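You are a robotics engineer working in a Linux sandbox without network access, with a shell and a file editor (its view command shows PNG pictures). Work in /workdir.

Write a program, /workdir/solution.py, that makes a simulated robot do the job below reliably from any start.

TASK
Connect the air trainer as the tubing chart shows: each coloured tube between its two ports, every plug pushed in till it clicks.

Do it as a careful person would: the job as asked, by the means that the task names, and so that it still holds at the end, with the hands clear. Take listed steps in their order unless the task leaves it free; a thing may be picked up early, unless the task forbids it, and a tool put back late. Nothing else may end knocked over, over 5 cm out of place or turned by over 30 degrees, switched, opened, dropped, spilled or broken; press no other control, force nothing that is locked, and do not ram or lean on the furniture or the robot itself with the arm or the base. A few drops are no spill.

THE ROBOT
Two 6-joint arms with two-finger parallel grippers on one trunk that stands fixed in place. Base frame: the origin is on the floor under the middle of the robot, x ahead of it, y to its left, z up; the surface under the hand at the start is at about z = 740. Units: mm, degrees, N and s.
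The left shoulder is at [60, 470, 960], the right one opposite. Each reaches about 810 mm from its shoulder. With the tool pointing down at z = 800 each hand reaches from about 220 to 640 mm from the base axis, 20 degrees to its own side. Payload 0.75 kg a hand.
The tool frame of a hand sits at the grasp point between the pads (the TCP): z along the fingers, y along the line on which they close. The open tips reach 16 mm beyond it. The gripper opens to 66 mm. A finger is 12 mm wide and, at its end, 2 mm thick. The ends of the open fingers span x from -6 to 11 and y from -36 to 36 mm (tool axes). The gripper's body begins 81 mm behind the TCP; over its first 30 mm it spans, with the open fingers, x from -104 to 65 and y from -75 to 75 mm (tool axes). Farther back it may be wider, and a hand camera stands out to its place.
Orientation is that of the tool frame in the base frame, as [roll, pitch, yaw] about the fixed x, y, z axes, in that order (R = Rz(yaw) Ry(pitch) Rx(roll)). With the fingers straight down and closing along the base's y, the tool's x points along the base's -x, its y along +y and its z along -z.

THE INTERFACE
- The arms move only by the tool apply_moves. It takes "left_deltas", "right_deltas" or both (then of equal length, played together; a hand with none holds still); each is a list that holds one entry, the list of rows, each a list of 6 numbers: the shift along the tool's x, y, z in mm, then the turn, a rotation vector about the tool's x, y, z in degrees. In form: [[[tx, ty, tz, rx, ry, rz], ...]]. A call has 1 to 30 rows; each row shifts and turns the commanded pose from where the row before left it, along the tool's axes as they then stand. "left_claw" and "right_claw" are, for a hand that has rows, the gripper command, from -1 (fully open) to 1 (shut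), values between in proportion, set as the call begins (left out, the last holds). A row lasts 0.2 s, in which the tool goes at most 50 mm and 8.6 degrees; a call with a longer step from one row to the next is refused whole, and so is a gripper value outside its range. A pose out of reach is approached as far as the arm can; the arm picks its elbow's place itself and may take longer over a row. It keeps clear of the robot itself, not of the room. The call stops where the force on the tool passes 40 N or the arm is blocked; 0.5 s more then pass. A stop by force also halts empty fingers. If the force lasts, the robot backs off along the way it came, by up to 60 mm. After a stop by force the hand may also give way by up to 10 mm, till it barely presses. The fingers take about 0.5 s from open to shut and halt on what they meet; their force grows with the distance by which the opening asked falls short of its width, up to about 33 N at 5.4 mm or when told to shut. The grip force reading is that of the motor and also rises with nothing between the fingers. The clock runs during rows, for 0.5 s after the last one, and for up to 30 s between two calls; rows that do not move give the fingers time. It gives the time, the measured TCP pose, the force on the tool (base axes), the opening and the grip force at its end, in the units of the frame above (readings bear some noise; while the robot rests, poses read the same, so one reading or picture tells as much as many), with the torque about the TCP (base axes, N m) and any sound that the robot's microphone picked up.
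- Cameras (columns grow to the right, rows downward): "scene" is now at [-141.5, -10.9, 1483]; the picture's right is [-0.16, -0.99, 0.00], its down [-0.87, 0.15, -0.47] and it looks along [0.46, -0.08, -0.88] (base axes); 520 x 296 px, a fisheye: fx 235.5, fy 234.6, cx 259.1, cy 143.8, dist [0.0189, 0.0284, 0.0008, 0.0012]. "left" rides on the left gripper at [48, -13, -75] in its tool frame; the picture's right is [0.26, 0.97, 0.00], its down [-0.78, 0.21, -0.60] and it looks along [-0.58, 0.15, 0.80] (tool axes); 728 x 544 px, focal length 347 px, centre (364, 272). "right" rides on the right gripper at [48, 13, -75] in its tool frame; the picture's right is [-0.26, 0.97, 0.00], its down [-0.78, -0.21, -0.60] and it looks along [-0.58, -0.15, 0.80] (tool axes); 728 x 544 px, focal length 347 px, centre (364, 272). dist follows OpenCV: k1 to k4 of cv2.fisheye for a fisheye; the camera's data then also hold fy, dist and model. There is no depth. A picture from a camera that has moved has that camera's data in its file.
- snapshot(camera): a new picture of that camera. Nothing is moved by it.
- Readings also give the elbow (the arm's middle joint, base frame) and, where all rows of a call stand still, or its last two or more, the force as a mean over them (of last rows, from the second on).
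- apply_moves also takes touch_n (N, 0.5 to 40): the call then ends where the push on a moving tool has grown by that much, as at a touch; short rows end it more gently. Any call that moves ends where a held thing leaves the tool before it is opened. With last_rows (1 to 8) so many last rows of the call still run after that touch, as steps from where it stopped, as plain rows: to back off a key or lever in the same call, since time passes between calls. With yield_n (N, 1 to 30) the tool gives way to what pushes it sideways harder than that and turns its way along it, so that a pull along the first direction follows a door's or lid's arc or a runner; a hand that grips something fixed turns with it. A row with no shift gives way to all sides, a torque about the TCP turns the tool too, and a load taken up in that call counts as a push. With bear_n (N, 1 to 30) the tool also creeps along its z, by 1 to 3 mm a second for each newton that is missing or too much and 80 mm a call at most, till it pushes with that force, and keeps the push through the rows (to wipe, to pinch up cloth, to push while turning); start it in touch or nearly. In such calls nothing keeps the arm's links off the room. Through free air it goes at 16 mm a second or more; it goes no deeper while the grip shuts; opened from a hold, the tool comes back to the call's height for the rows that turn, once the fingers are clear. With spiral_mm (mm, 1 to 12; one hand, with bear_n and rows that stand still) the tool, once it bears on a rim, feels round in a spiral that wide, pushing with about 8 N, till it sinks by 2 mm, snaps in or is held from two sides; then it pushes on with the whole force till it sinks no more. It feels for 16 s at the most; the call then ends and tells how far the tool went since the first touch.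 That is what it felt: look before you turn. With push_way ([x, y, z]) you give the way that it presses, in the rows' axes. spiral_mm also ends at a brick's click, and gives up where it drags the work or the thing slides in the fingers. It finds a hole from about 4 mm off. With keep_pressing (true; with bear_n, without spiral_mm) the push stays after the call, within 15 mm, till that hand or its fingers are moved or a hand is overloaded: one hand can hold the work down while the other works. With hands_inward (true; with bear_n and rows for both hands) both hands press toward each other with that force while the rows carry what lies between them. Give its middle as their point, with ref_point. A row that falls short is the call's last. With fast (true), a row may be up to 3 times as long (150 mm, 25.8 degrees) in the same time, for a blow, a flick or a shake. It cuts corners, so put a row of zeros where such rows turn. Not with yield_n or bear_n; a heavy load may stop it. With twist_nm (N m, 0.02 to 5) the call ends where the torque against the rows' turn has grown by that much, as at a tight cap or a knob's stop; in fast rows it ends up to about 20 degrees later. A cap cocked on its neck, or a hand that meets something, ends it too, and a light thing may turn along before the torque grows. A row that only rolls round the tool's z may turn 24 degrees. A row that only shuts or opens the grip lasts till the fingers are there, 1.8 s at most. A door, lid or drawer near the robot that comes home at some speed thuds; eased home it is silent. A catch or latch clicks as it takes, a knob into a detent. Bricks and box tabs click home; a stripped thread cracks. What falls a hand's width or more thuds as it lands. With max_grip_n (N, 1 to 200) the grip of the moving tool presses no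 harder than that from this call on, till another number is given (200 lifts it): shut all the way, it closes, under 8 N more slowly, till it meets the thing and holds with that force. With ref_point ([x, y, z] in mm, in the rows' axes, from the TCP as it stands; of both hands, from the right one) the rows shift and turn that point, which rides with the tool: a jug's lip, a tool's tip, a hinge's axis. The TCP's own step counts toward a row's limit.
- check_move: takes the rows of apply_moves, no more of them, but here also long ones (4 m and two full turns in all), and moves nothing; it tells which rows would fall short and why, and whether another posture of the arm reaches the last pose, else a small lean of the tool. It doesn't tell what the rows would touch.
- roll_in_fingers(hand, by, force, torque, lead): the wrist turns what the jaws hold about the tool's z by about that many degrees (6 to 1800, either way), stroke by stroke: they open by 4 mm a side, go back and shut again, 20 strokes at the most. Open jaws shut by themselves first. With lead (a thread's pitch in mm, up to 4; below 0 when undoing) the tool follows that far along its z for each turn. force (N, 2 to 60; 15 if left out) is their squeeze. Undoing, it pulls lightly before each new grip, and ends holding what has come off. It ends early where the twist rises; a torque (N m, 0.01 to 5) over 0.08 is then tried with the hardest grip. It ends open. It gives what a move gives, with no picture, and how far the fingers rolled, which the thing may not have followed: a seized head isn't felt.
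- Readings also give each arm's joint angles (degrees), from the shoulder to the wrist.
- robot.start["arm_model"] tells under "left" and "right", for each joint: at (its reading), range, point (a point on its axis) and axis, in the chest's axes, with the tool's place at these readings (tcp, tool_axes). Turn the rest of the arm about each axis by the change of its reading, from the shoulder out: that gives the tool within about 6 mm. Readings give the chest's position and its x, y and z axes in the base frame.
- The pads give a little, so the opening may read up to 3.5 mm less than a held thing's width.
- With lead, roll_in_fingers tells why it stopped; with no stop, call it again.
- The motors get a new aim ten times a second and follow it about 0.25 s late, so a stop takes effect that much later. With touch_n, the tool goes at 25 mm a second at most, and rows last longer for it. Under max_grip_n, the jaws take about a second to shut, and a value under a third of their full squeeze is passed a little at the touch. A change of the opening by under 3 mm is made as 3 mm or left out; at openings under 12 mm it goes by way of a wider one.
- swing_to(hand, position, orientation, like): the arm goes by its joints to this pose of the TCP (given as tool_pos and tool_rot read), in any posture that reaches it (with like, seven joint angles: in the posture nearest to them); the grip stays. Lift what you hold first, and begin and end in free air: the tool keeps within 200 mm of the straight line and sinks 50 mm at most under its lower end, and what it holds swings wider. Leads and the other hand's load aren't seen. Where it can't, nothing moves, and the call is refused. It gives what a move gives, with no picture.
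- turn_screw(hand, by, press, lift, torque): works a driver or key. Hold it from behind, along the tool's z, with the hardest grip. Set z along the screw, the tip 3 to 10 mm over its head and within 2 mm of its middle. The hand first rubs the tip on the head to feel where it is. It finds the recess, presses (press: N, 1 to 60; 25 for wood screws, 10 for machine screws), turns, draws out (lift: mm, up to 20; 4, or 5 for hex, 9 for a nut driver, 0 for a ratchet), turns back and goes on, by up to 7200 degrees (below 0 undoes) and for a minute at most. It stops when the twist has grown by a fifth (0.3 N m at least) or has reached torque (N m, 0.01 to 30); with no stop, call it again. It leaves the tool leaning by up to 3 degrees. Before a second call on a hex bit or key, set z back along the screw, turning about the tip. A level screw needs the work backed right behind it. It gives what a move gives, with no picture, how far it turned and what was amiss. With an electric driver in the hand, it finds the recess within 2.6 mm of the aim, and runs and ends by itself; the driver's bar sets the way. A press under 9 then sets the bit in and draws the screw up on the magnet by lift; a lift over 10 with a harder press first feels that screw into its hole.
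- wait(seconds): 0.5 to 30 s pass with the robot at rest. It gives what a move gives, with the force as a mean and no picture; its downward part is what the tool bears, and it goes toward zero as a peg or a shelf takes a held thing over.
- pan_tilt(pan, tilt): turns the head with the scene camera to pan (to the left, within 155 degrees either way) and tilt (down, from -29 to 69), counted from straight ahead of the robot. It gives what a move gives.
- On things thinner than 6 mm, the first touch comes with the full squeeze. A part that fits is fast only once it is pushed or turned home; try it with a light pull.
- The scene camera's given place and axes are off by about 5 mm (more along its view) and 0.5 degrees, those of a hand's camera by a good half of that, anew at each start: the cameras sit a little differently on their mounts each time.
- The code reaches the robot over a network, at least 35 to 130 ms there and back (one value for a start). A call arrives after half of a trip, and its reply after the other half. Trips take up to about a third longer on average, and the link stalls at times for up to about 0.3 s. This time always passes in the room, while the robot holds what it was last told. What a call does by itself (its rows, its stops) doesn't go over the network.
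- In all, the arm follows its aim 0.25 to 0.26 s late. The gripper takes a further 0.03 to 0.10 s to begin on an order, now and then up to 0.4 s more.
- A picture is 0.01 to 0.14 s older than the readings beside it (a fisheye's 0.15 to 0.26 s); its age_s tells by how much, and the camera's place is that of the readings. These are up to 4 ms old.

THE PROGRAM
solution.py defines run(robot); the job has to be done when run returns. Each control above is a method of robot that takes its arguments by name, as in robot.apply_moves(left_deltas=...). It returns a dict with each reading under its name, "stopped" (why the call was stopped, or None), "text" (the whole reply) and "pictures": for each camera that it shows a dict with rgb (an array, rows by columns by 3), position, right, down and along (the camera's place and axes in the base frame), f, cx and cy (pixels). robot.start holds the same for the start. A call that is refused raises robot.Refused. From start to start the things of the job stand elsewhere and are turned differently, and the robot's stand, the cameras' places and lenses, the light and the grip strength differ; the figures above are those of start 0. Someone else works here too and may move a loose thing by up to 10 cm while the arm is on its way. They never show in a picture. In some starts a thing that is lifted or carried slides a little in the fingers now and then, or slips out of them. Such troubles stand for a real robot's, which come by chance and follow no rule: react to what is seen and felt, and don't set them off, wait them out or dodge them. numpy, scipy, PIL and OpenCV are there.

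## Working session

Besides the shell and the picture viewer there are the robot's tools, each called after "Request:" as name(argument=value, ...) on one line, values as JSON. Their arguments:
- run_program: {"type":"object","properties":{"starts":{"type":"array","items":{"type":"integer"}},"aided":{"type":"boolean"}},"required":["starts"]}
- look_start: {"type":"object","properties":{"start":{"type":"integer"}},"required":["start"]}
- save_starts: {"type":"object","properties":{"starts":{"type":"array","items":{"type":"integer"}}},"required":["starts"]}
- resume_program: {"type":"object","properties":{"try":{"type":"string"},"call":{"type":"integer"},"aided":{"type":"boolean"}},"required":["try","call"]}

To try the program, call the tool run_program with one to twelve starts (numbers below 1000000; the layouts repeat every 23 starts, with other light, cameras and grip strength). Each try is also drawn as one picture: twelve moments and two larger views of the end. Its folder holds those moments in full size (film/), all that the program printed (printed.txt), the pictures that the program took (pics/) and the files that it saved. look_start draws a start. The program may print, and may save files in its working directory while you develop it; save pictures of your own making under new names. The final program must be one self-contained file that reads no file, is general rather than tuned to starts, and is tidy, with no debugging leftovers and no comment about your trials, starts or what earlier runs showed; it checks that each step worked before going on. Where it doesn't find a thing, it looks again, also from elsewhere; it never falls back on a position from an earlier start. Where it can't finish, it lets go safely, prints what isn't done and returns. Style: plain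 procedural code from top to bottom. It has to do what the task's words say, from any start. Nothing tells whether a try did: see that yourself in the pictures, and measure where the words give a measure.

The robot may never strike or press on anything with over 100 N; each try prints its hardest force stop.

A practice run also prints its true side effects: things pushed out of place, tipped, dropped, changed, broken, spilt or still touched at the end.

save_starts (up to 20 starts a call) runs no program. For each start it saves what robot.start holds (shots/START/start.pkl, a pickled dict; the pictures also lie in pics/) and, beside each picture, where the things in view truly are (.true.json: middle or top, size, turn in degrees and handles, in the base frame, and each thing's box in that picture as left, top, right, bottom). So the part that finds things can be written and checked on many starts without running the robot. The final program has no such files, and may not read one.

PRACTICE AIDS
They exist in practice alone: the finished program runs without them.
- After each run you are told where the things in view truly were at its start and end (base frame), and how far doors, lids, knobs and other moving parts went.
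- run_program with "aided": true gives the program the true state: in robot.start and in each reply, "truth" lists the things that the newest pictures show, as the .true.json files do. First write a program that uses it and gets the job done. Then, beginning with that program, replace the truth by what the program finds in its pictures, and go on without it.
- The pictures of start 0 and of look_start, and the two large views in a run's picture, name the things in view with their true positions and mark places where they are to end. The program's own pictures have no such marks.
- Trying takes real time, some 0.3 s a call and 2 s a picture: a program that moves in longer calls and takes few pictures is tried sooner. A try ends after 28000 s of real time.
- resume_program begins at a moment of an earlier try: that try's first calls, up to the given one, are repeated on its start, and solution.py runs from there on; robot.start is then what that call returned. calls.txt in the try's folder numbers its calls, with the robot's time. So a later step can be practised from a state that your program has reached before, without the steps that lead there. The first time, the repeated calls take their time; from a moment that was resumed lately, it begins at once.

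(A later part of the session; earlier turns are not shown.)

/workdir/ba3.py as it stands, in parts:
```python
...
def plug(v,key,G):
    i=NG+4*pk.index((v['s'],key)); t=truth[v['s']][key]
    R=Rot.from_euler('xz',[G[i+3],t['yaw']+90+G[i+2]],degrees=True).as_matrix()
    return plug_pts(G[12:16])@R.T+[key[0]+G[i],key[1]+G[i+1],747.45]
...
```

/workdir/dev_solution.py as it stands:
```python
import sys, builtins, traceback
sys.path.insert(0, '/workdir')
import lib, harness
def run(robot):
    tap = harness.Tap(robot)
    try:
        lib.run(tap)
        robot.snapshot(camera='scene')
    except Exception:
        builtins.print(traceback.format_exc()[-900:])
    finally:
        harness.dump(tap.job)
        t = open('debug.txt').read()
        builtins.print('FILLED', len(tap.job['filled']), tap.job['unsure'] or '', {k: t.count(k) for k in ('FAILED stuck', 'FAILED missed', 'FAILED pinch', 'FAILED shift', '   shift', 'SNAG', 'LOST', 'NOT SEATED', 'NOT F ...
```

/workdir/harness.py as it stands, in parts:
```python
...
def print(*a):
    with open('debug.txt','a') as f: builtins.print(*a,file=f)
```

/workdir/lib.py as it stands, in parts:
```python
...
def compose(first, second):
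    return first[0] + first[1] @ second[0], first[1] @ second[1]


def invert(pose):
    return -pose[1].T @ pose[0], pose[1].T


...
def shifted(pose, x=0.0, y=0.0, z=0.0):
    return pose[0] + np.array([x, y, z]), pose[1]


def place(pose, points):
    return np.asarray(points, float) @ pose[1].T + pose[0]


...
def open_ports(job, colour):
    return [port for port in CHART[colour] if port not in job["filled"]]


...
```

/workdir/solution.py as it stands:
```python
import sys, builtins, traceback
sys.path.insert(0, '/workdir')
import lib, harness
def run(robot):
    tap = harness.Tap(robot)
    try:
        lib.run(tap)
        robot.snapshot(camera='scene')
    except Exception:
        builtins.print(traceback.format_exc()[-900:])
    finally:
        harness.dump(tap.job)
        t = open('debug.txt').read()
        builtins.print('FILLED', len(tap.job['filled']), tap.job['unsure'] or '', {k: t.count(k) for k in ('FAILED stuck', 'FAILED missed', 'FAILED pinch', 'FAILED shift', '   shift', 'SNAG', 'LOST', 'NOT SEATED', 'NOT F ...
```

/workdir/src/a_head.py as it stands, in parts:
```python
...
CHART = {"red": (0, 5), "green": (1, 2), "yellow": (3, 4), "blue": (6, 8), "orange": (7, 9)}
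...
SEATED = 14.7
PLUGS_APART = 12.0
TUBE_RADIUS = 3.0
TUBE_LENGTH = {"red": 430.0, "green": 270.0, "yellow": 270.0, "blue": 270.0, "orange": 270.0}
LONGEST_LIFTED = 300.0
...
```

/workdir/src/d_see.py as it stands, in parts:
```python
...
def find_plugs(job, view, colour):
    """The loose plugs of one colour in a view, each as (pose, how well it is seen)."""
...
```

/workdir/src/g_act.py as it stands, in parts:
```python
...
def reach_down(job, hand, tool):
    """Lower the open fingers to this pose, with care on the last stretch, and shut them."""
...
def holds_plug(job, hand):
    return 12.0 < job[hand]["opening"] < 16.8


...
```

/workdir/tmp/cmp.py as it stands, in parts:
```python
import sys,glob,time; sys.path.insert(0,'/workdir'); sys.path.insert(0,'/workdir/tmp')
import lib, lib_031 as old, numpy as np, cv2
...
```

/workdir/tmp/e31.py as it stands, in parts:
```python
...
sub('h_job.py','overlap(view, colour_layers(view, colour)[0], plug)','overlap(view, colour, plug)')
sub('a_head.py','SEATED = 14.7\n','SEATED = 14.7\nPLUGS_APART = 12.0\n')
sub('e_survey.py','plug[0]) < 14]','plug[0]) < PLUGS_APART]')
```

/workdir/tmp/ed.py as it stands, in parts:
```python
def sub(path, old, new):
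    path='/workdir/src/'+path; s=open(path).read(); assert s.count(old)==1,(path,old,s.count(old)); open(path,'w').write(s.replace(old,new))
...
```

```bash
cd /workdir && cat src/g_act.py
```

```text
# ---------------------------------------------------------------- taking, carrying and letting go

def reach_down(job, hand, tool):
    """Lower the open fingers to this pose, with care on the last stretch, and shut them."""
    move(job, hand, shifted(tool, z=30), shifted(tool, z=18), stride=15.0)
    for height in (7, 1, 0, 0):
        move(job, hand, shifted(tool, z=height), stride=10.0, free=height > 1)
        miss = difference(tool_pose(job, hand), tool)
        if height < 2 and miss[2] < 1.0 and np.linalg.norm(miss[:2]) < 2.5:
            break
    set_fingers(job, hand, 0)
    print('   shut', job[hand]["opening"], 'miss', miss)  # DEBUG


def haul(job, hand, poses):
    """Carry what is in the fingers through these poses, and back again if it snags. Tells whether it got there."""
    arm, passed = job[hand], [tool_pose(job, hand)]
    for pose in poses:
        through = move(job, hand, pose, stride=20.0)
        if arm["opening"] < 1.0:
            print('   LOST')  # DEBUG
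            return False
        lag, force = np.linalg.norm(tool_pose(job, hand)[0] - pose[0]), np.linalg.norm(arm["force"])
        (lag > 7 or force > 10) and print('   haul', pose[0], 'lag %.1f' % lag, arm["force"])  # DEBUG
        if not through or force > (10 if lag > 8 else 16):
            print('   SNAG')  # DEBUG
            move(job, hand, *passed[::-1], stride=20.0, free=False)
            return False
        passed.append(pose)
    return True


def let_go(job, hand):
    """Open the fingers a little and draw them away."""
    set_fingers(job, hand, max(job[hand]["opening"], 7) + 11)
    job[hand]["load"] = None
    tool = tool_pose(job, hand)
    back = -tool[1][:, 2] * [1, 1, 0]
    move(job, hand, shifted(tool, *(15 * UP + 15 * back)), shifted(tool, *(45 * UP + 25 * back)), stride=15.0)


def set_aside(job, hand):
    """Lay down whatever is in the fingers near where it is, clear of the ports."""
    colour, job[hand]["load"] = job[hand]["load"], None
    tool = tool_pose(job, hand)
    if job[hand]["opening"] > 1.0:
        tool = shifted(tool, x=min(0.0, trainer_pose(job["errors"])[0][0] - 85 - tool[0][0]))
        low = shifted(tool, z=table_height(job) + 5 - place(tool, FINGERTIPS)[:, 2].min())
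        move(job, hand, tool, shifted(low, z=10), stride=15.0, free=False)
        move(job, hand, low, stride=8.0, free=False)
    let_go(job, hand)
    job["hints"][colour].insert(0, tool[0])


# ---------------------------------------------------------------- shifting a tube

def tracings(job, colour, plug, height, length):
    """Look at a plug's tube from one place after another, and give each view with the tube as traced in it."""
    for back, aside, distance in TRACING_VIEWS:
        view = overlook(job, place(plug, [-back, aside, 0]), distance)
        if view is not None:
            show(job, view, colour, 'trace')  # DEBUG
            yield view, trace_tube(job, view, colour, plug, height, length)


def plan_shift(job, colour, plug, port):
    """Look at a tube and at where it should go. Returns the pinch and the landing, or None."""
    plans = []
    for view, path in tracings(job, colour, plug, TUBE_RADIUS, 184):
        for pinch in lifting_pinches(job, colour, view, path, port):
            places = landings(job, colour, pinch, port)
            plans += [(pinch, places)] if places else []
        print('   traced', len(path), 'plans', len(plans))  # DEBUG
        if any(pinch["cost"] < 12 for pinch, _ in plans):
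            break
    if not plans:
        return None
    pinch, places = min(plans, key=lambda plan: plan[0]["cost"] + plan[1][0][0])
    view = overlook(job, places[0][1] - [30, 0, 0], 300.0)
    if view is not None:
        places = [(cost + 60 * clutter(view, colour, landing - [30, 0, 0], 30, 55 if pinch["whole"] else 25), landing)
                  for cost, landing in places]
    return pinch, min(places, key=lambda each: each[0])[1]


def pinch_tube(job, colour, pinch):
    """Look at the chosen place on a tube from both sides, and pinch it. Tells whether it is held."""
    hand, tool = pinch["hand"], pinch["tool"]
    aside = 20 * pinch["stretch"][0][1][:, 1]
    job["failures"].append((colour, pinch["step"] // 5))
    travel(job, hand, shifted(tool, *(100 * UP + aside)), shifted(tool, *(75 * UP + aside)), opening=18)
    views = [look(job, hand)]
    show(job, views[-1], colour, 'pinch')  # DEBUG
    move(job, hand, shifted(tool, *(75 * UP - aside)), stride=20.0)
    views.append(look(job, hand))
    show(job, views[-1], colour, 'pinch')  # DEBUG
    found = locate_stretch(job, views, colour, pinch["stretch"])
    print('   aside', found)  # DEBUG
    if found is None:
        return False
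    shift, height = found
    tool = shifted(tool, *shift[:2], height - 7 if height > 12 else 0.0)
    if pose_cost(job, hand, tool) == np.inf:
        return False
    move(job, hand, shifted(tool, z=45), stride=20.0)
    reach_down(job, hand, tool)
    if 1.0 < job[hand]["opening"] < 6.5:
        job[hand]["load"] = colour
        return True
    let_go(job, hand)
    return False


def fingertips(job, hand):
    """Where a hand's fingertips are, as (x, y, height over the table)."""
    return place(tool_pose(job, hand), FINGERTIPS).mean(axis=0) - table_height(job) * UP


def pinching_poses(job, pinch, way):
    """The poses that take a pinch along a way of (fingertips' place, share of its turn), as far as in reach."""
    poses = [pinch_pose(job, pinch["hand"], point, pinch["heading"] + share * pinch["turned"], point[2])[1]
             for point, share in way]
    return [pose for pose in poses if pose is not None]


def shift_tube(job, colour, plug, port):
    """Lift a tube till its plug hangs free, and lay it out with the plug pointing at the trainer.

    It goes as near to the port as the hand reaches. Tells whether there was a way to try that."""
    plan = plan_shift(job, colour, plug, port)
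    if plan is None:
        return False
    pinch, landing = plan
    hand = pinch["hand"]
    print('   shift', hand, 'whole' if pinch["whole"] else 'near', 4 * pinch["step"], pinch["stretch"][4][0], round(pinch["heading"]), round(pinch["turned"]), 'cost %.1f' % pinch["cost"], 'to', landing)  # DEBUG
    if not pinch_tube(job, colour, pinch):
        print('   FAILED pinch')  # DEBUG
        return True
    top, *laying = laying_points(pinch, landing, port)
    low = fingertips(job, hand) + 33 * UP
    high = low if seated_plugs(job, colour) else np.array([max(low[0], 290.0), low[1], max(low[2], top[2])])
    shares = np.linspace(0, 1, 2 + int(np.linalg.norm(top - high) / 80 + abs(pinch["turned"]) / 60))
    way = [(point, 0.0) for point in np.linspace(low, high, 1 + int((high[2] - low[2]) / 55), endpoint=False)]
    way += [(high + share * (top - high), share) for share in shares]
    job["plugs"][colour] = []
    if haul(job, hand, pinching_poses(job, pinch, way)):
        move(job, hand, *pinching_poses(job, pinch, [(point, 1.0) for point in laying]), stride=12.0, free=False)
        job["hints"][colour].insert(0, landing - [40, 0, 0])
        job["failures"].pop()
    else:
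        print('   FAILED shift')  # DEBUG
        job["hints"][colour].insert(0, fingertips(job, hand))
    let_go(job, hand)
    return True


def draw_out(job, colour):
    """Follow a tube from its seated end as far as it lies open, pinch it there and draw it away from the trainer.

    That brings out a loose plug that is hidden or cornered. Tells whether there was a way to try it."""
    pinches = []
    for plug in seated_plugs(job, colour):
        for view, path in tracings(job, colour, plug, PORT_HEIGHT / 2, TUBE_LENGTH[colour] - 40):
            for step in range(24, len(path) - 4, 3):
                goal = np.r_[place(plug, [FERRULE_END + 40 - 4 * step, 0, 0])[:2], 15.0]
                goal[0] = max(goal[0], NEAREST_LAID)
                for pinch in pinches_at(job, path, step, place_cost(job, colour, view, path, step) - step / 2):
                    ease = pinch_pose(job, pinch["hand"], goal, pinch["heading"], goal[2])[0]
                    pinches += [dict(pinch, cost=pinch["cost"] + ease, goal=goal, turned=0.0)] * int(ease < np.inf)
    if not pinches:
        return False
    pinch = min(pinches, key=lambda each: each["cost"])
    print('   draw', pinch["hand"], 4 * pinch["step"], pinch["stretch"][4][0], round(pinch["heading"]), 'cost %.1f' % pinch["cost"], 'to', pinch["goal"])  # DEBUG
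    if pinch_tube(job, colour, pinch):
        start = fingertips(job, pinch["hand"]) + 12 * UP
        points = np.linspace(start, pinch["goal"], 2 + int(np.linalg.norm(pinch["goal"] - start) / 20))
        if haul(job, pinch["hand"], pinching_poses(job, pinch, [(point, 0.0) for point in points])):
            job["failures"].pop()
        job["hints"][colour].insert(0, fingertips(job, pinch["hand"]) + [60, 0, 0])
        let_go(job, pinch["hand"])
    return True


# ---------------------------------------------------------------- handling a plug

def holds_plug(job, hand):
    return 12.0 < job[hand]["opening"] < 16.8


def measure_grip(job, hand, colour, view, grip):
    """Where the plug lies in the fingers, which may have let it slide. None if it isn't seen there."""
    tool = true_tool(job, hand, view["angles"])
    best = 0.0, None
    for pitch, along in ((0, 0), (0, 6), (0, -6), (20, 0), (-20, 0), (40, 0), (-40, 0), (0, -12)):
        plug = compose(compose(tool, grip), (np.array([along, 0.0, 0.0]), turn(0, pitch, 0)))
        plug, match, _ = fit_plug(job, view, colour, plug, (5, 0.5, 4, 3, 10, 1.5), (14, 10, 6, 4, 3, 3), held=True)
        best = max(best, (match, compose(invert(tool), plug)), key=lambda each: each[0])
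        if match > 0.8:
            break
    return best[1] if best[0] > 0.6 else None


def pick_up(job, hand, colour, plug, grip):
    """Take a plug off the table, drawing its nipple back from under whatever may lie on it.

    Returns where it lies in the fingers, or None if it isn't held."""
    for _ in range(3):
        tool = compose(plug, invert(grip))
        if holding_cost(job, hand, plug, grip) == np.inf:
            return None
        travel(job, hand, shifted(tool, z=90), shifted(tool, z=48), opening=26)
        view = look(job, hand)
        show(job, view, colour, 'pick')  # DEBUG
        seen = [each for each, _ in find_plugs(job, view, colour)]
        fitted, match, _ = fit_plug(job, view, colour, plug, (6, 6, 3, 5, 6, 10), (12, 8, 6, 4, 3, 3))
        seen += [fitted] if match > 0.6 else []
        if not seen:
            return None
        found = level(min(seen, key=lambda each: np.linalg.norm(each[0] - plug[0])))
        change, plug = difference(found, plug), found
        print('   pick', hand, plug[0], round(heading_of(plug)), 'change', change, 'match %.2f' % match)  # DEBUG
        if np.linalg.norm(change[:2]) < 8 and abs(change[5]) < 10:
            break
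        if np.linalg.norm(change[:2]) > 25 or abs(change[5]) > 30:
            return None
    if lies_under_tube(view, colour, plug) and not known_covered(job, plug):
        print('   COVERED')  # DEBUG
        job["covered"].append(plug[0])
        return None
    plug[0][2] = np.clip(plug[0][2], table_height(job) + PLUG_RADIUS, table_height(job) + 16)
    tool = compose(plug, invert(grip))
    reach_down(job, hand, tool)
    if holds_plug(job, hand):
        job[hand]["load"] = colour
        back = shifted(tool, *(-24 * plug[1][:, 0]))
        tool = back if pose_cost(job, hand, back) < np.inf else tool
        move(job, hand, shifted(tool, z=5), shifted(tool, z=25), stride=12.0)
        view = look(job, hand)
        held = measure_grip(job, hand, colour, view, grip) if holds_plug(job, hand) else None
        show(job, view, colour, 'held')  # DEBUG
        if held is not None:
            print('   grip', difference(compose(invert(grip), held), (np.zeros(3), np.eye(3))))  # DEBUG
            return held
        move(job, hand, shifted(tool, z=2), stride=12.0, free=False)
    let_go(job, hand)
    return None


def carry(job, hand, goal, grip):
    """Carry the held plug low over the table to a pose."""
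    start, height = compose(tool_pose(job, hand), grip), table_height(job) + 62
    first, last = (joints_for(job, hand, compose((np.r_[pose[0][:2], height], pose[1]), invert(grip)))
                   for pose in (start, goal))
    poses = []
    for share in np.linspace(0, 1, 2 + int(np.linalg.norm(goal[0] - start[0]) / 50 + np.abs(last - first).max() / 40)):
        rotation = compose(true_tool(job, hand, first + share * (last - first)), grip)[1]
        poses.append(compose((np.r_[(start[0] + share * (goal[0] - start[0]))[:2], height], rotation), invert(grip)))
    return haul(job, hand, [pose for pose in poses if strain(job, hand, pose) < np.inf])


def tip_offset(job, hand, port, grip):
    """How deep the held plug's tip is in a port, and how far it is off the port's axis."""
    tip = place(compose(tool_pose(job, hand), grip), [NIPPLE_END, 0, 0])
    return (tip - port_points(job["errors"])[port]) @ trainer_pose(job["errors"])[1]


def pushing_aim(job, hand, plug, grip, force):
    """The joints' aim at which the soft arm, held up at this plug pose, puts this force on the plug's tip."""
    arm = job[hand]
    angles = joints_for(job, hand, compose(plug, invert(grip)))
    tool, axes, points = chain(arm, angles)
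    give = twists(axes, points, place(compose(tool, grip), [NIPPLE_END, 0, 0]))[:3].T / DEGREE / STIFFNESS[:, None]
    lead = give @ trainer_pose(job["errors"])[1] @ force
    lead += give[:, 1] * (np.clip(lead[0], -LONGEST_LEAD, LONGEST_LEAD) - lead[0]) / give[0, 1]
    return angles + lead + arm["drift"]


def sight_port(job, hand, colour, port, grip, roll):
    """Look at the held plug and its port together. Returns the grip as it is now, or None if it won't do."""
    for depth in (-38, -24):
        move(job, hand, compose(shifted(at_port(job, port, depth, roll), z=-4), invert(grip)), stride=12.0)
        view = look(job, hand)
        seen = measure_grip(job, hand, colour, view, grip) if holds_plug(job, hand) else None
        show(job, view, colour, 'line')  # DEBUG
        if seen is None or best_roll(job, hand, port, seen)[0] == np.inf:
            return None
        print('   line', depth, port in view["rings"], 'grip change', difference(compose(invert(grip), seen), (np.zeros(3), np.eye(3))), 'tip', tip_offset(job, hand, port, seen))  # DEBUG
        grip = seen
    return grip


def find_mouth(job, hand, port, grip, roll):
    """Set the plug's tip on the port and work it into the bore with light pushes to all sides."""
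    for depth in (-14, -9, -5, -2.5, 2.5):
        if not move(job, hand, compose(at_port(job, port, depth, roll), invert(grip)), stride=8.0, free=depth < 0):
            return False
        depth > -3 and print('   near', depth, tip_offset(job, hand, port, grip), job[hand]["force"])  # DEBUG
    for size in (2.0, 3.0, 4.0, 5.0, None):
        depth, *aside = tip_offset(job, hand, port, grip)
        if depth > 2.8 or np.hypot(*aside) > 4 or size is None:
            return depth > 2.8 and np.hypot(*aside) < 3
        inward = -np.array(aside) * (2.5 if depth < 1 else 1.0) / max(0.7, np.hypot(*aside))
        forces = [(push, *(inward + size * np.array(way))) for way in ((0, 1), (1, 0), (0, -1), (-1, 0))
                  for push in (7.0, 7.0, 2.5)] + [(6.0, 0.0, 0.0)] * 2
        plug = at_port(job, port, depth + 1, roll)
        if not send_aims(job, hand, [pushing_aim(job, hand, plug, grip, force) for force in forces]):
            return False
        print('   seek', size, tip_offset(job, hand, port, grip), job[hand]["force"])  # DEBUG


def push_home(job, hand, port, grip, roll):
    """Push straight along the port's axis, harder by steps and rocking a little if it binds, till it clicks."""
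    arm, clicks = job[hand], job["clicks"]
    rocking = [(0, 0)] + [(size * pitch, size * yaw) for size in (1.5, 3.0, 4.5)
                          for pitch, yaw in ((1, 0), (-1, 0), (0, 0.6), (0, -0.6))]
    force, trim, lean, stalls = 6.0, np.zeros(6), np.zeros(2), 0
    depth, *aside = tip_offset(job, hand, port, grip)
    mouth = shifted(at_port(job, port, NIPPLE_END, 0), 0.0, *aside)
    for _ in range(30):
        force = min(force + 4, 22.0 if depth > 6 else 11.0)
        rock = np.clip(lean + rocking[stalls], -5, 5)
        plug = compose(mouth, (np.zeros(3), turn(0, *rock)))
        plug = compose(plug, (np.array([depth + 1.5 - NIPPLE_END, 0.0, 0.0]), turn(roll, 0, 0)))
        stopped = not send_aims(job, hand, [pushing_aim(job, hand, plug, grip, (force, 0, 0)) + trim] * 2, 10.0)
        offset = tip_offset(job, hand, port, grip)
        print('   push', force, rock, offset, arm["force"], difference(compose(tool_pose(job, hand), grip), plug)[3:], job["clicks"] - clicks)  # DEBUG
        if stopped or job["clicks"] > clicks or not holds_plug(job, hand) or offset[0] > 19 or np.hypot(*offset[1:]) > 5:
            break
        reached = joints_for(job, hand, compose(shifted(plug, offset[0] - depth - 1.5), invert(grip)))
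        trim = np.clip(trim + 0.4 * (reached - arm["angles"]), -1, 1)
        if offset[0] > depth + 0.6:
            lean, stalls = rock, 0
        elif force >= (18 if depth > 6 else 11):
            stalls += 1
        if stalls == len(rocking):
            break
        depth = offset[0]
    send_aims(job, hand, [arm["angles"] + arm["drift"]], stride=20.0)
    return job["clicks"] > clicks and offset[0] > 11


def draw_back(job, hand, port, grip, roll):
    """Pull a plug that hasn't clicked straight out of its port again."""
    for force in (0, 3, 5, 7, 9, 12, 15, 18):
        depth = tip_offset(job, hand, port, grip)[0]
        if depth > 2.2:
            send_aims(job, hand, [pushing_aim(job, hand, at_port(job, port, depth - 4, roll), grip, (-force, 0, 0))], 10.0)
            print('   back', force, tip_offset(job, hand, port, grip), job[hand]["force"])  # DEBUG
    move(job, hand, compose(at_port(job, port, -25, roll), invert(grip)), stride=8.0, free=False)


def plug_in(job, hand, colour, port, grip, roll):
    """Line the held plug up with its port and push it home. Tells whether it clicked."""
    for _ in range(4):
        grip = sight_port(job, hand, colour, port, grip, roll)
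        if grip is None:
            break
        if find_mouth(job, hand, port, grip, roll) and push_home(job, hand, port, grip, roll):
            return True
        draw_back(job, hand, port, grip, roll)
    return False
```

```bash
cd /workdir && cat src/h_job.py; cat tmp/resume.sh tmp/brief.sh tmp/ed.py
```

```text
# ---------------------------------------------------------------- the job

def connect(job, colour, plug, port, hand, tilt):
    """Take a plug from the table and push it into its port. Tells how far that got; the hand ends empty."""
    grip = pick_up(job, hand, colour, plug, grip_for(tilt))
    if grip is None:
        return "stuck"
    job["plugs"][colour] = [each for each in job["plugs"][colour] if np.linalg.norm(each[0][0] - plug[0]) > 5]
    cost, roll = best_roll(job, hand, port, grip)
    if cost == np.inf or not carry(job, hand, at_port(job, port, -55, roll), grip):
        set_aside(job, hand)
        return "stuck"
    if not plug_in(job, hand, colour, port, grip, roll):
        set_aside(job, hand)
        check_ports(job, [port])
        return "missed"
    job["filled"].add(port)
    let_go(job, hand)
    return "in"


def advance(job, colour):
    """Take one loose plug of a tube to its port, or lay the tube so that it can be. Tells if there was a way."""
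    save(job, 'c%d' % job['robot'].n)  # DEBUG
    plugs, tries = find_loose(job, colour), job["tries"][colour]
    if not plugs:
        print(colour, 'NOT FOUND')  # DEBUG
        return draw_out(job, colour)
    pairs = pair_up(job, colour, plugs)
    ways = sorted([(known_covered(job, pair[0]), cost + 20 * rank, *pair, hand, tilt) for rank, pair in enumerate(pairs)
                   for cost, hand, tilt in direct_ways(job, *pair)], key=lambda way: way[:2])
    print(colour, 'call', job["robot"].n, [(p[0].round(), round(heading_of(p)), port) for p, port in pairs], [(w[0], round(w[1], 1), *w[3:]) for w in ways[:1]])  # DEBUG
    hindered = not ways or ways[0][0] or tries[-2:] == ["stuck", "stuck"]
    if hindered or tries.count("shifted") < 3 and lies_badly(job, colour, pairs):
        if any(shift_tube(job, colour, *pair) for pair in pairs) or hindered and draw_out(job, colour):
            tries.append("shifted")
            return True
    if ways:
        _, _, plug, port, hand, tilt = ways[0]
        job["failures"].append((port, hand, tilt))
        tries.append(connect(job, colour, plug, port, hand, tilt))
        tries[-1] != "in" and print('   FAILED', tries[-1])  # DEBUG
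    return bool(ways)


def plug_depth(job, view, port):
    """How deep a view shows the right plug in a port: zero if the port is bare, None if the view doesn't tell."""
    colour = colour_of(port)
    for depth in (SEATED, 8.0, 2.0):
        plug, match, visible = fit_plug(job, view, colour, at_port(job, port, depth, 0), (5, 1, 1, 15, 2, 2), (6, 4, 3, 3))
        tip = (place(plug, [NIPPLE_END, 0, 0]) - port_points(job["errors"])[port]) @ trainer_pose(job["errors"])[1]
        if match > 0.6 and visible > 0.5 and tip[0] > 1 and np.hypot(*tip[1:]) < 4:
            return tip[0]
    plug = at_port(job, port, SEATED, 0)
    in_sight = visible_outline(job, view, plug, False)[2] > 0.6
    return 0.0 if in_sight and overlap(view, colour, plug) < 0.2 else None


def see_depths(job, ports, height, back):
    """How deep the plugs stand in some neighbouring ports, measured against the other plugs in the picture."""
    view = overlook(job, port_points(job["errors"])[[ports[0], ports[-1]]].mean(axis=0) - [back, 0, 0], height)
    if view is None:
        return {}
    show(job, view, 'red', 'check')  # DEBUG
    around = [port for port in job["filled"] if PORT_Y[ports[-1]] - 90 < PORT_Y[port] < PORT_Y[ports[0]] + 90]
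    depths = {port: plug_depth(job, view, port) for port in set(ports + around)}
    home = [depth for depth in depths.values() if depth and depth > 9]
    error = np.median(home) - SEATED if len(home) > 2 else 0.0
    print('   check', ports, {p: d and round(float(d), 1) for p, d in depths.items()})  # DEBUG
    return {port: depths[port] and max(depths[port] - error, 1.0) for port in ports if depths[port] is not None}


def push_again(job, port, depth):
    """Take hold of a plug that stands part way in its port and push it home, or else put it in afresh."""
    colour, grip = colour_of(port), grip_for(TILTS[1])
    (_, roll), hand = min((best_roll(job, hand, port, grip), hand) for hand in HANDS)
    tool = compose(at_port(job, port, depth, roll), invert(grip))
    travel(job, hand, shifted(tool, -40, 0, 90), shifted(tool, -10, 0, 45), opening=26)
    reach_down(job, hand, tool)
    grip = measure_grip(job, hand, colour, look(job, hand), grip) if holds_plug(job, hand) else None
    if grip is not None:
        if not push_home(job, hand, port, grip, roll):
            draw_back(job, hand, port, grip, roll)
            job[hand]["load"] = colour
            if not plug_in(job, hand, colour, port, grip, roll):
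                set_aside(job, hand)
                return
        job["unsure"].discard(port)
    let_go(job, hand)


def check_ports(job, ports):
    """Look whether these ports hold their plugs, again from elsewhere if in doubt, and push home what isn't."""
    depths = {}
    for height, back in ((240.0, 15.0), (190.0, 40.0), (160.0, 25.0)):
        left = [port for port in ports if 0 < depths.get(port, 1.0) < SEATED - 1.8]
        while left:
            near = [port for port in left if PORT_Y[left[0]] - PORT_Y[port] < 190]
            depths.update(see_depths(job, near, height, back))
            left = left[len(near):]
    for port, depth in depths.items():
        if depth == 0:
            port in job["filled"] and print('   NOT SEATED', port, depth)  # DEBUG
            job["filled"].discard(port)
            job["unsure"].discard(port)
            job["hints"][colour_of(port)].append(at_port(job, port, -50, 0)[0])
        elif depth < SEATED - 1.8 or port in missing(job):
            print('   NOT SEATED', port, depth)  # DEBUG
            job["filled"].add(port)
            job["unsure"].add(port)
            push_again(job, port, depth)


def clear_hands(job):
    """Lay down what a hand still holds and take both hands away."""
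    for hand in HANDS:
        if job[hand]["load"] is not None:
            set_aside(job, hand)
        park(job, hand)


def attempt(job, step, *details):
    """Do one step of the job. If an arm can't go on with it, say so and clear the hands."""
    try:
        return step(job, *details)
    except (RuntimeError, job["robot"].Refused) as trouble:
        print("Broke off a step:", trouble)
        clear_hands(job)
        return True


def missing(job):
    return [port for port in range(len(PORTS)) if port not in job["filled"] or port in job["unsure"]]


def connect_all(job):
    """Go through the tubes and check all ports, and again for what is still missing."""
    for _ in range(5):
        job["failures"] = []
        for colour in ORDER:
            for _ in range(9):
                if not open_ports(job, colour) or not attempt(job, advance, colour):
                    break
        save(job, 'c%d' % job['robot'].n)  # DEBUG
        attempt(job, check_ports, list(range(len(PORTS))))
        if not missing(job):
            return


def run(robot):
    job = new_job(robot)
    robot.job = job  # DEBUG
    try:
        get_bearings(job)
        print('trainer', trainer_pose(job['errors'])[0], job['errors'][3])  # DEBUG
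        connect_all(job)
        clear_hands(job)
    except (RuntimeError, robot.Refused) as trouble:
        print("Had to give up:", trouble)
    for port in missing(job):
        print(f"Not done: the {colour_of(port)} tube has not clicked into {PORTS[port]}.")
    if not missing(job):
        print("All five tubes are connected.")
#!/bin/bash
# resume.sh run call : make solution.py go on from a checkpoint
cat > /workdir/solution.py <<P
import sys, builtins, traceback
sys.path.insert(0, '/workdir')
import lib, harness
def run(robot):
    job = harness.restore(robot, '/workdir/runs/$1/c$2.pkl')
    job.setdefault('covered', [])
    try:
        ${3:-pass}
        lib.connect_all(job); lib.clear_hands(job)
    except Exception:
        builtins.print(traceback.format_exc()[-900:])
    finally:
        harness.dump(job)
        builtins.print('FILLED', len(job['filled']), job['unsure'])
P
#!/bin/bash
grep -v "checkpoint\|   near\|   push\|   line\|   carry\|   seek\|snap\|   back\|^   check\|   grip\|None {'stops so far\|^   pick\|^   shut 1[34]" $1/debug.txt | sed 's/array//g; s/np.float64//g; s/  */ /g; s/\.,/,/g; s/\.\]/]/g; s/[()]//g' | cut -c1-130
def sub(path, old, new):
    path='/workdir/src/'+path; s=open(path).read(); assert s.count(old)==1,(path,old,s.count(old)); open(path,'w').write(s.replace(old,new))
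def between(path, a, b, new):
    path='/workdir/src/'+path; s=open(path).read(); i=s.index(a); j=s.index(b,i) if b else len(s); open(path,'w').write(s[:i]+new+s[j:])
```

```bash
cd /workdir && cat > tmp/e1.py <<'E'
import sys; sys.path.insert(0,'/workdir/tmp')
from ed import *
sub('g_act.py','''def pick_up(job, hand, colour, plug, grip):''','''def side_step(job, view, plug):
    """How far to one side of a plug the open fingers must stand to come down between it and its neighbours."""
    others = [place(invert(plug), other[0]) for colour in CHART if open_ports(job, colour)
              for other, _ in find_plugs(job, view, colour)]
    return sum((aside - np.sign(aside) * PICKING_WIDTH) / 2 for along, aside, _ in others
               if abs(along) < 20 and PLUGS_APART < abs(aside) < PICKING_WIDTH)


def pick_up(job, hand, colour, plug, grip):''')
sub('g_act.py','''shifted(tool, z=48), opening=26)''','''shifted(tool, z=48), opening=PICKING_WIDTH)''')
sub('g_act.py','''shifted(tool, z=48), opening=PICKING_WIDTH)''','''shifted(tool, z=48), opening=PICKING_WIDTH)''')
sub('h_job.py','''opening=26)''','''opening=PICKING_WIDTH)''')
sub('g_act.py','''    tool = compose(plug, invert(grip))
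    reach_down(job, hand, tool)
    if holds_plug(job, hand):''','''    tool = shifted(compose(plug, invert(grip)), *(side_step(job, view, plug) * plug[1][:, 1]))
    side_step(job, view, plug) and print('   SIDESTEP', side_step(job, view, plug))  # DEBUG
    reach_down(job, hand, tool)
    if holds_plug(job, hand):''')
sub('a_head.py','''PLUGS_APART = 12.0
''','''PLUGS_APART = 12.0
PICKING_WIDTH = 26.0
''')
E
python3 tmp/e1.py && ./build.sh && sed -i "s/'COVERED', '   draw')/'COVERED', '   draw', 'SIDESTEP')/" dev_solution.py
cat > final.sh <<'E'
#!/bin/bash
# Writes the self-contained program to final_solution.py
cd /workdir; cat src/[a-z]_*.py | grep -v '# DEBUG$' > final_solution.py; python3 -m py_compile final_solution.py && wc -l final_solution.py
E
chmod +x final.sh; ./final.sh; ls runs/031_start0; tmp/brief.sh runs/031_start0 | head -60
```

```text
1611 final_solution.py
c104.pkl
c144.pkl
c179.pkl
c219.pkl
c252.pkl
c284.pkl
c317.pkl
c350.pkl
c37.pkl
c373.pkl
c406.pkl
c451.pkl
c458.pkl
c505.pkl
c512.pkl
c564.pkl
c610.pkl
c617.pkl
c664.pkl
c671.pkl
c70.pkl
c718.pkl
calls.txt
debug.txt
film
film.png
log.pkl
pics
printed.txt
solution.py
v
trainer [518.1 59.9 779.6] -0.2172433875301339
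green call 41 [[456, 122, 746], -13, 2, [472, 189, 744], -13, 1] [False, 0.0, 2, 'left', 21]
green call 73 [[470, 183, 746], 20, 1] [False, 0.0, 1, 'left', 21]
orange call 110 [[ 431, -214, 750], 29, 9, [ 400, -153, 751], 28, 7] [False, 1.0, 9, 'right', 13]
orange call 146 [[ 401, -154, 753], 42, 7] [False, 1.0, 7, 'right', 13]
red call 186 [[475, 39, 746], -27, 0, [409, -96, 747], -26, 5] [False, 0.0, 0, 'left', 21]
red call 223 [[409, -94, 747], -47, 5] [False, 0.0, 5, 'right', 21]
yellow call 257 [[ 423, -241, 754], -69, 3, [ 363, -281, 751], -68, 4] [False, 3.1, 3, 'right', 28]
 traced 35 plans 7
 shift right whole 120 [ 347.3 -130.5 742.7] 176 -86 cost 1.9 to [448.5 -4.9 739.7]
 aside [-0, -0, 0], 7.0
 shut 1.8 miss [ 0.7 -1.7 1.5 -0.2 -0.1 0.1]
yellow call 287 [[414, 31, 748], -6, 3, [380, -49, 749], -2, 4] [False, 0.5, 3, 'left', 21]
yellow call 321 [[379, -49, 750], -2, 4] [False, 0.2, 4, 'right', 21]
blue call 354 [[380, 250, 748], -23, 8, [407, 313, 750], -24, 6] []
 traced 47 plans 4
 shift left whole 136 [252. 327.7 742.7] 270 0 cost 0.7 to [ 433.6 -132.6 739.7]
 aside [-0.5, 0. , 0. ], -3.0
 shut 0.0 miss [ 1.1 -2.6 4.8 -0.3 -0.3 -0.1]
 FAILED pinch
blue call 376 [[379, 250, 750], -23, 8, [406, 313, 748], -23, 6] []
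 traced 47 plans 4
 shift left whole 144 [254.1 336.4 742.7] 256 14 cost 2.3 to [ 433.6 -132.6 739.7]
 aside [-1.5, 0.4, 0. ], -3.0
 shut 3.2 miss [ 0.3 -0.5 0.5 -0.1 -0.1 -0. ]
blue NOT FOUND
blue NOT FOUND
blue call 561 [[ 416, -158, 748], 78, 6] [False, 0.0, 6, 'right', 21]
 FAILED stuck
blue NOT FOUND
blue NOT FOUND
blue NOT FOUND
Not done: the blue tube has not clicked into MAIN VALVE 4.
Not done: the blue tube has not clicked into CYLINDER A.
```

```bash
cd /workdir && for s in 22 12; do echo == $s; tmp/brief.sh runs/031_start$s; done
```

```text
== 22
trainer [524.5 216.3 780.1] 0.2630509575162449
green call 45 [[374, 232, 748], 8, 1, [380, 165, 750], 7, 2] [False, 0.4, 1, 'left', 21]
green call 80 [[387, 161, 749], -69, 2] [False, 0.7, 2, 'left', 21]
orange call 116 [[447, -84, 748], -11, 9, [461, -17, 749], -12, 7] [False, 0.0, 9, 'right', 21]
orange call 154 [[456, -22, 749], 11, 7] [False, 0.5, 7, 'right', 21]
red call 187 [[435, 189, 746], -17, 0, [388, 45, 747], -18, 5] [False, 1.0, 0, 'left', 13]
red call 225 [[388, 48, 747], -55, 5] [False, 0.0, 5, 'left', 21]
yellow call 262 [[350, -78, 751], -22, 3, [ 330, -133, 749], -21, 4] [False, 0.7, 3, 'left', 21]
 traced 47 plans 7
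 shift left whole 128 [214. -45.7 742.9] 46 44 cost 2.9 to [454.4 150.9 739.9]
 aside [ 0, -0, 0], 3.0
 shut 2.4 miss [ 0.1 0.1 2.4 0.1 0.2 -0.2]
yellow call 336 [[418, 198, 747], 40, 3] [False, 0.0, 3, 'left', 21]
yellow call 377 [[445, 256, 748], 23, 4] [False, 0.0, 4, 'left', 21]
 haul [430.6 178.8 816.4] lag 9.4 [-1.3 5.4 -0.2]
 haul [434.7 145.1 816.4] lag 24.0 [ 0.3 11.3 0.5]
 SNAG
 FAILED stuck
yellow call 399 [[426, 242, 755], 30, 4] [False, 0.8, 4, 'left', 28]
 haul [419.5 169.1 814.9] lag 18.8 [ 0.6 9.2 -0.2]
 haul [427.9 139.6 814.9] lag 34.3 [ 2.9 18.4 -0.1]
 SNAG
 FAILED stuck
yellow call 419 [[415, 232, 753], 39, 4] [False, 1.0, 4, 'left', 13]
 traced 45 plans 0
 traced 42 plans 0
 traced 43 plans 0
 traced 47 plans 0
 draw left 180 [359. 133.5 759.9] 286 cost -22.1 to [350.2 189.3 15. ]
 aside [-1.4, -0.4, 0. ], 7.0
 shut 2.2 miss [ 0.6 0.2 1. 0.2 -0.1 -0.1]
yellow call 454 [[394, 299, 746], 58, 4] [False, 1.0, 4, 'left', 13]
blue call 492 [[465, 395, 749], 19, 8, [444, 459, 752], 18, 6] [False, 23.6, 6, 'left', 13]
 traced 47 plans 4
 shift left whole 136 [319.3 368.5 742.8] 304 -34 cost 0.2 to [439.4 3.1 739.8]
 aside [-0.8, -0.6, 0. ], 1.0
 shut 2.2 miss [ 0.2 -0.2 0.9 -0.1 0. 0.1]
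blue call 523 [[413, -33, 747], -1, 8, [429, 7, 747], -18, 6] [False, 0.0, 8, 'right', 21]
blue call 558 [[434, 8, 747], 34, 6] [False, 2.6, 6, 'right', 21]
All five tubes are connected.
== 12
trainer [521.5 111.8 780.4] -0.4946876535301672
green call 41 [[423, 179, 747], 15, 2, [406, 246, 744], 16, 1] [False, 0.0, 2, 'left', 21]
green call 72 [[411, 247, 749], 54, 1] [False, 0.0, 1, 'left', 21]
orange call 112 [[ 413, -195, 751], 24, 9, [ 385, -133, 751], 24, 7] [False, 1.0, 9, 'right', 13]
orange call 148 [[ 388, -135, 751], 59, 7] [False, 1.0, 7, 'right', 13]
red call 181 [[419, 124, 747], 2, 0, [422, -26, 749], 1, 5] [False, 0.0, 0, 'left', 21]
 FAILED missed
red call 237 [[424, -23, 747], -38, 5, [433, 267, 752], 4, 0] [False, 3.2, 5, 'left', 28]
red call 271 [[432, 265, 752], 39, 0] [False, 1.0, 0, 'left', 13]
yellow call 306 [[ 362, -271, 749], 20, 3, [ 385, -335, 751], 19, 4] [False, 27.2, 4, 'right', 13]
 traced 47 plans 4
 shift right whole 136 [ 240.1 -346.5 743. ] -72 -18 cost 2.0 to [451. 47.3 740. ]
 aside [-1. , -0.3, -0. ], -1.0
 shut 3.2 miss [-0.4 0.3 1.3 0.2 0.2 0.1]
yellow call 341 [[421, 18, 751], 4, 4, [387, 153, 750], 41, 3] [False, 0.8, 4, 'left', 21]
yellow call 373 [[383, 156, 754], 37, 3] [False, 0.0, 3, 'left', 21]
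 COVERED
 FAILED stuck
yellow call 378 [[383, 156, 753], 37, 3] [True, 0.8, 3, 'left', 28]
 traced 47 plans 3
 shift left near 72 [340.9 78.6 743.1] 85 -40 cost 1.0 to [435.9 86.4 740.1]
 aside [ 0, -0, 0], 3.0
 shut 2.6 miss [ 0.6 -0.2 0.4 -0. -0. 0. ]
yellow call 403 [[423, 58, 750], 26, 3] [False, 0.8, 3, 'left', 28]
 FAILED missed
yellow call 447 [[431, 88, 752], 15, 3] [False, 1.0, 3, 'left', 13]
blue call 478 [[434, 332, 752], -28, 8, [465, 392, 749], -27, 6] []
 traced 47 plans 4
 shift left whole 136 [312. 417. 743.1] 85 5 cost 0.7 to [435.9 -80.4 740.1]
 aside [ 0.5, -0. , -0. ], 3.0
 shut 3.2 miss [ 0.1 -0.8 0.9 -0.1 0.2 -0.2]
blue call 513 [[ 421, -121, 748], -32, 8, [ 382, -116, 747], 23, 6] [False, 0.0, 8, 'right', 21]
blue call 551 [[ 399, -122, 749], 72, 6] [False, 0.3, 6, 'right', 21]
All five tubes are connected.
```

```bash
cd /workdir && tmp/resume.sh 031_start0 406 && cat solution.py | head -8
```

```text
import sys, builtins, traceback
sys.path.insert(0, '/workdir')
import lib, harness
def run(robot):
    job = harness.restore(robot, '/workdir/runs/031_start0/c406.pkl')
    job.setdefault('covered', [])
    try:
        pass
```

Request:
resume_program(try="031_start0", call=406)

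```text
start 0: the program ran to its end; ended at 586 s after 81 calls; force stops 0; side effects: none; picture: runs/032_start0/film.png
truly, at the start (base frame, mm): red link tube middle [329.0, 30.0, 743.0]; red tube plug middle [478.0, 41.0, 747.0], turned -116.0 degrees; red tube plug middle [412.0, -94.0, 747.0], turned -116.0 degrees; green link tube middle [380.0, 177.0, 743.0]; green tube plug middle [474.0, 191.0, 747.0], turned -103.0 degrees; green tube plug middle [459.0, 124.0, 747.0], turned -102.0 degrees; yellow link tube middle [259.0, -236.0, 745.0]; yellow tube plug middle [351.0, -213.0, 748.0], turned -97.0 degrees; yellow tube plug middle [344.0, -279.0, 748.0], turned -96.0 degrees; blue link tube middle [309.0, 319.0, 743.0]; blue tube plug middle [409.0, 313.0, 747.0], turned -113.0 degrees; blue tube plug middle [382.0, 251.0, 747.0], turned -113.0 degrees; orange link tube middle [326.0, -229.0, 743.0]; orange tube plug middle [405.0, -149.0, 747.0], turned -62.0 degrees; orange tube plug middle [436.0, -209.0, 747.0], turned -62.0 degrees; start valve button middle [567.0, 63.0, 830.0], slid to -0.0 (shut 0.0, open 5.0)
truly, at the end (base frame, mm): red link tube middle [403.0, 68.0, 757.0]; red tube plug middle [509.0, 222.0, 780.0], turned -90.0 degrees; green link tube middle [422.0, 129.0, 766.0]; green tube plug middle [509.0, 168.0, 780.0], turned -91.0 degrees; green tube plug middle [509.0, 88.0, 780.0], turned -90.0 degrees; yellow link tube middle [423.0, 6.0, 788.0]; yellow tube plug middle [509.0, -41.0, 780.0], turned 90.0 degrees; yellow tube plug middle [509.0, 37.0, 780.0], turned 90.0 degrees; blue link tube middle [419.0, -189.0, 764.0]; blue tube plug middle [509.0, -247.0, 780.0], turned -90.0 degrees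; orange link tube middle [412.0, -265.0, 761.0]; orange tube plug middle [509.0, -179.0, 780.0], turned -90.0 degrees; orange tube plug middle [509.0, -353.0, 780.0], turned -90.0 degrees
truly, parts that move: start valve button slides from 0 (shut) to 5 (open) mm: -0 at the start, -0 to -0 on the way, -0 at the end
FILLED 10 set()
```

```bash
cd /workdir && cp dev_solution.py solution.py && tmp/brief.sh runs/032_start0; grep -n "SIDESTEP" -B3 -A4 runs/032_start0/debug.txt
```

```text
blue call 410 [[ 410, -169, 748], -3, 8, [ 413, -153, 747], -7, 6] [False, 0.0, 8, 'right', 21]
 SIDESTEP -4.869801591696486
blue call 445 [[ 425, -153, 749], 65, 6] [False, 0.3, 6, 'right', 21]
1-checkpoint c406 at call 406
2-blue call 410 [(array([ 410., -169.,  748.]), -3, 8), (array([ 413., -153.,  747.]), -7, 6)] [(False, np.float64(0.0), 8, 'right', 21)]
3-   pick right [ 408.7 -169.1  747.8] -3 change [-0.8  0.1  0.2  0.   0.  -0. ] match 0.72
4:   SIDESTEP -4.869801591696486
5-   shut 13.9 miss [0.3 0.3 0.3 0.2 0.2 0.1]
6-   grip [-0.5  0.5  0.5 -1.6 -0.6  1.4]
7-   line -38 True grip change [-0.5  0.1  0.5 -0.2  0.  -0.5] tip [-39.5   1.6  -4.4]
8-   line -24 True grip change [-0.5  0.1  0.3 -0.5  0.9 -0.4] tip [-25.7   0.2  -5.4]
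```

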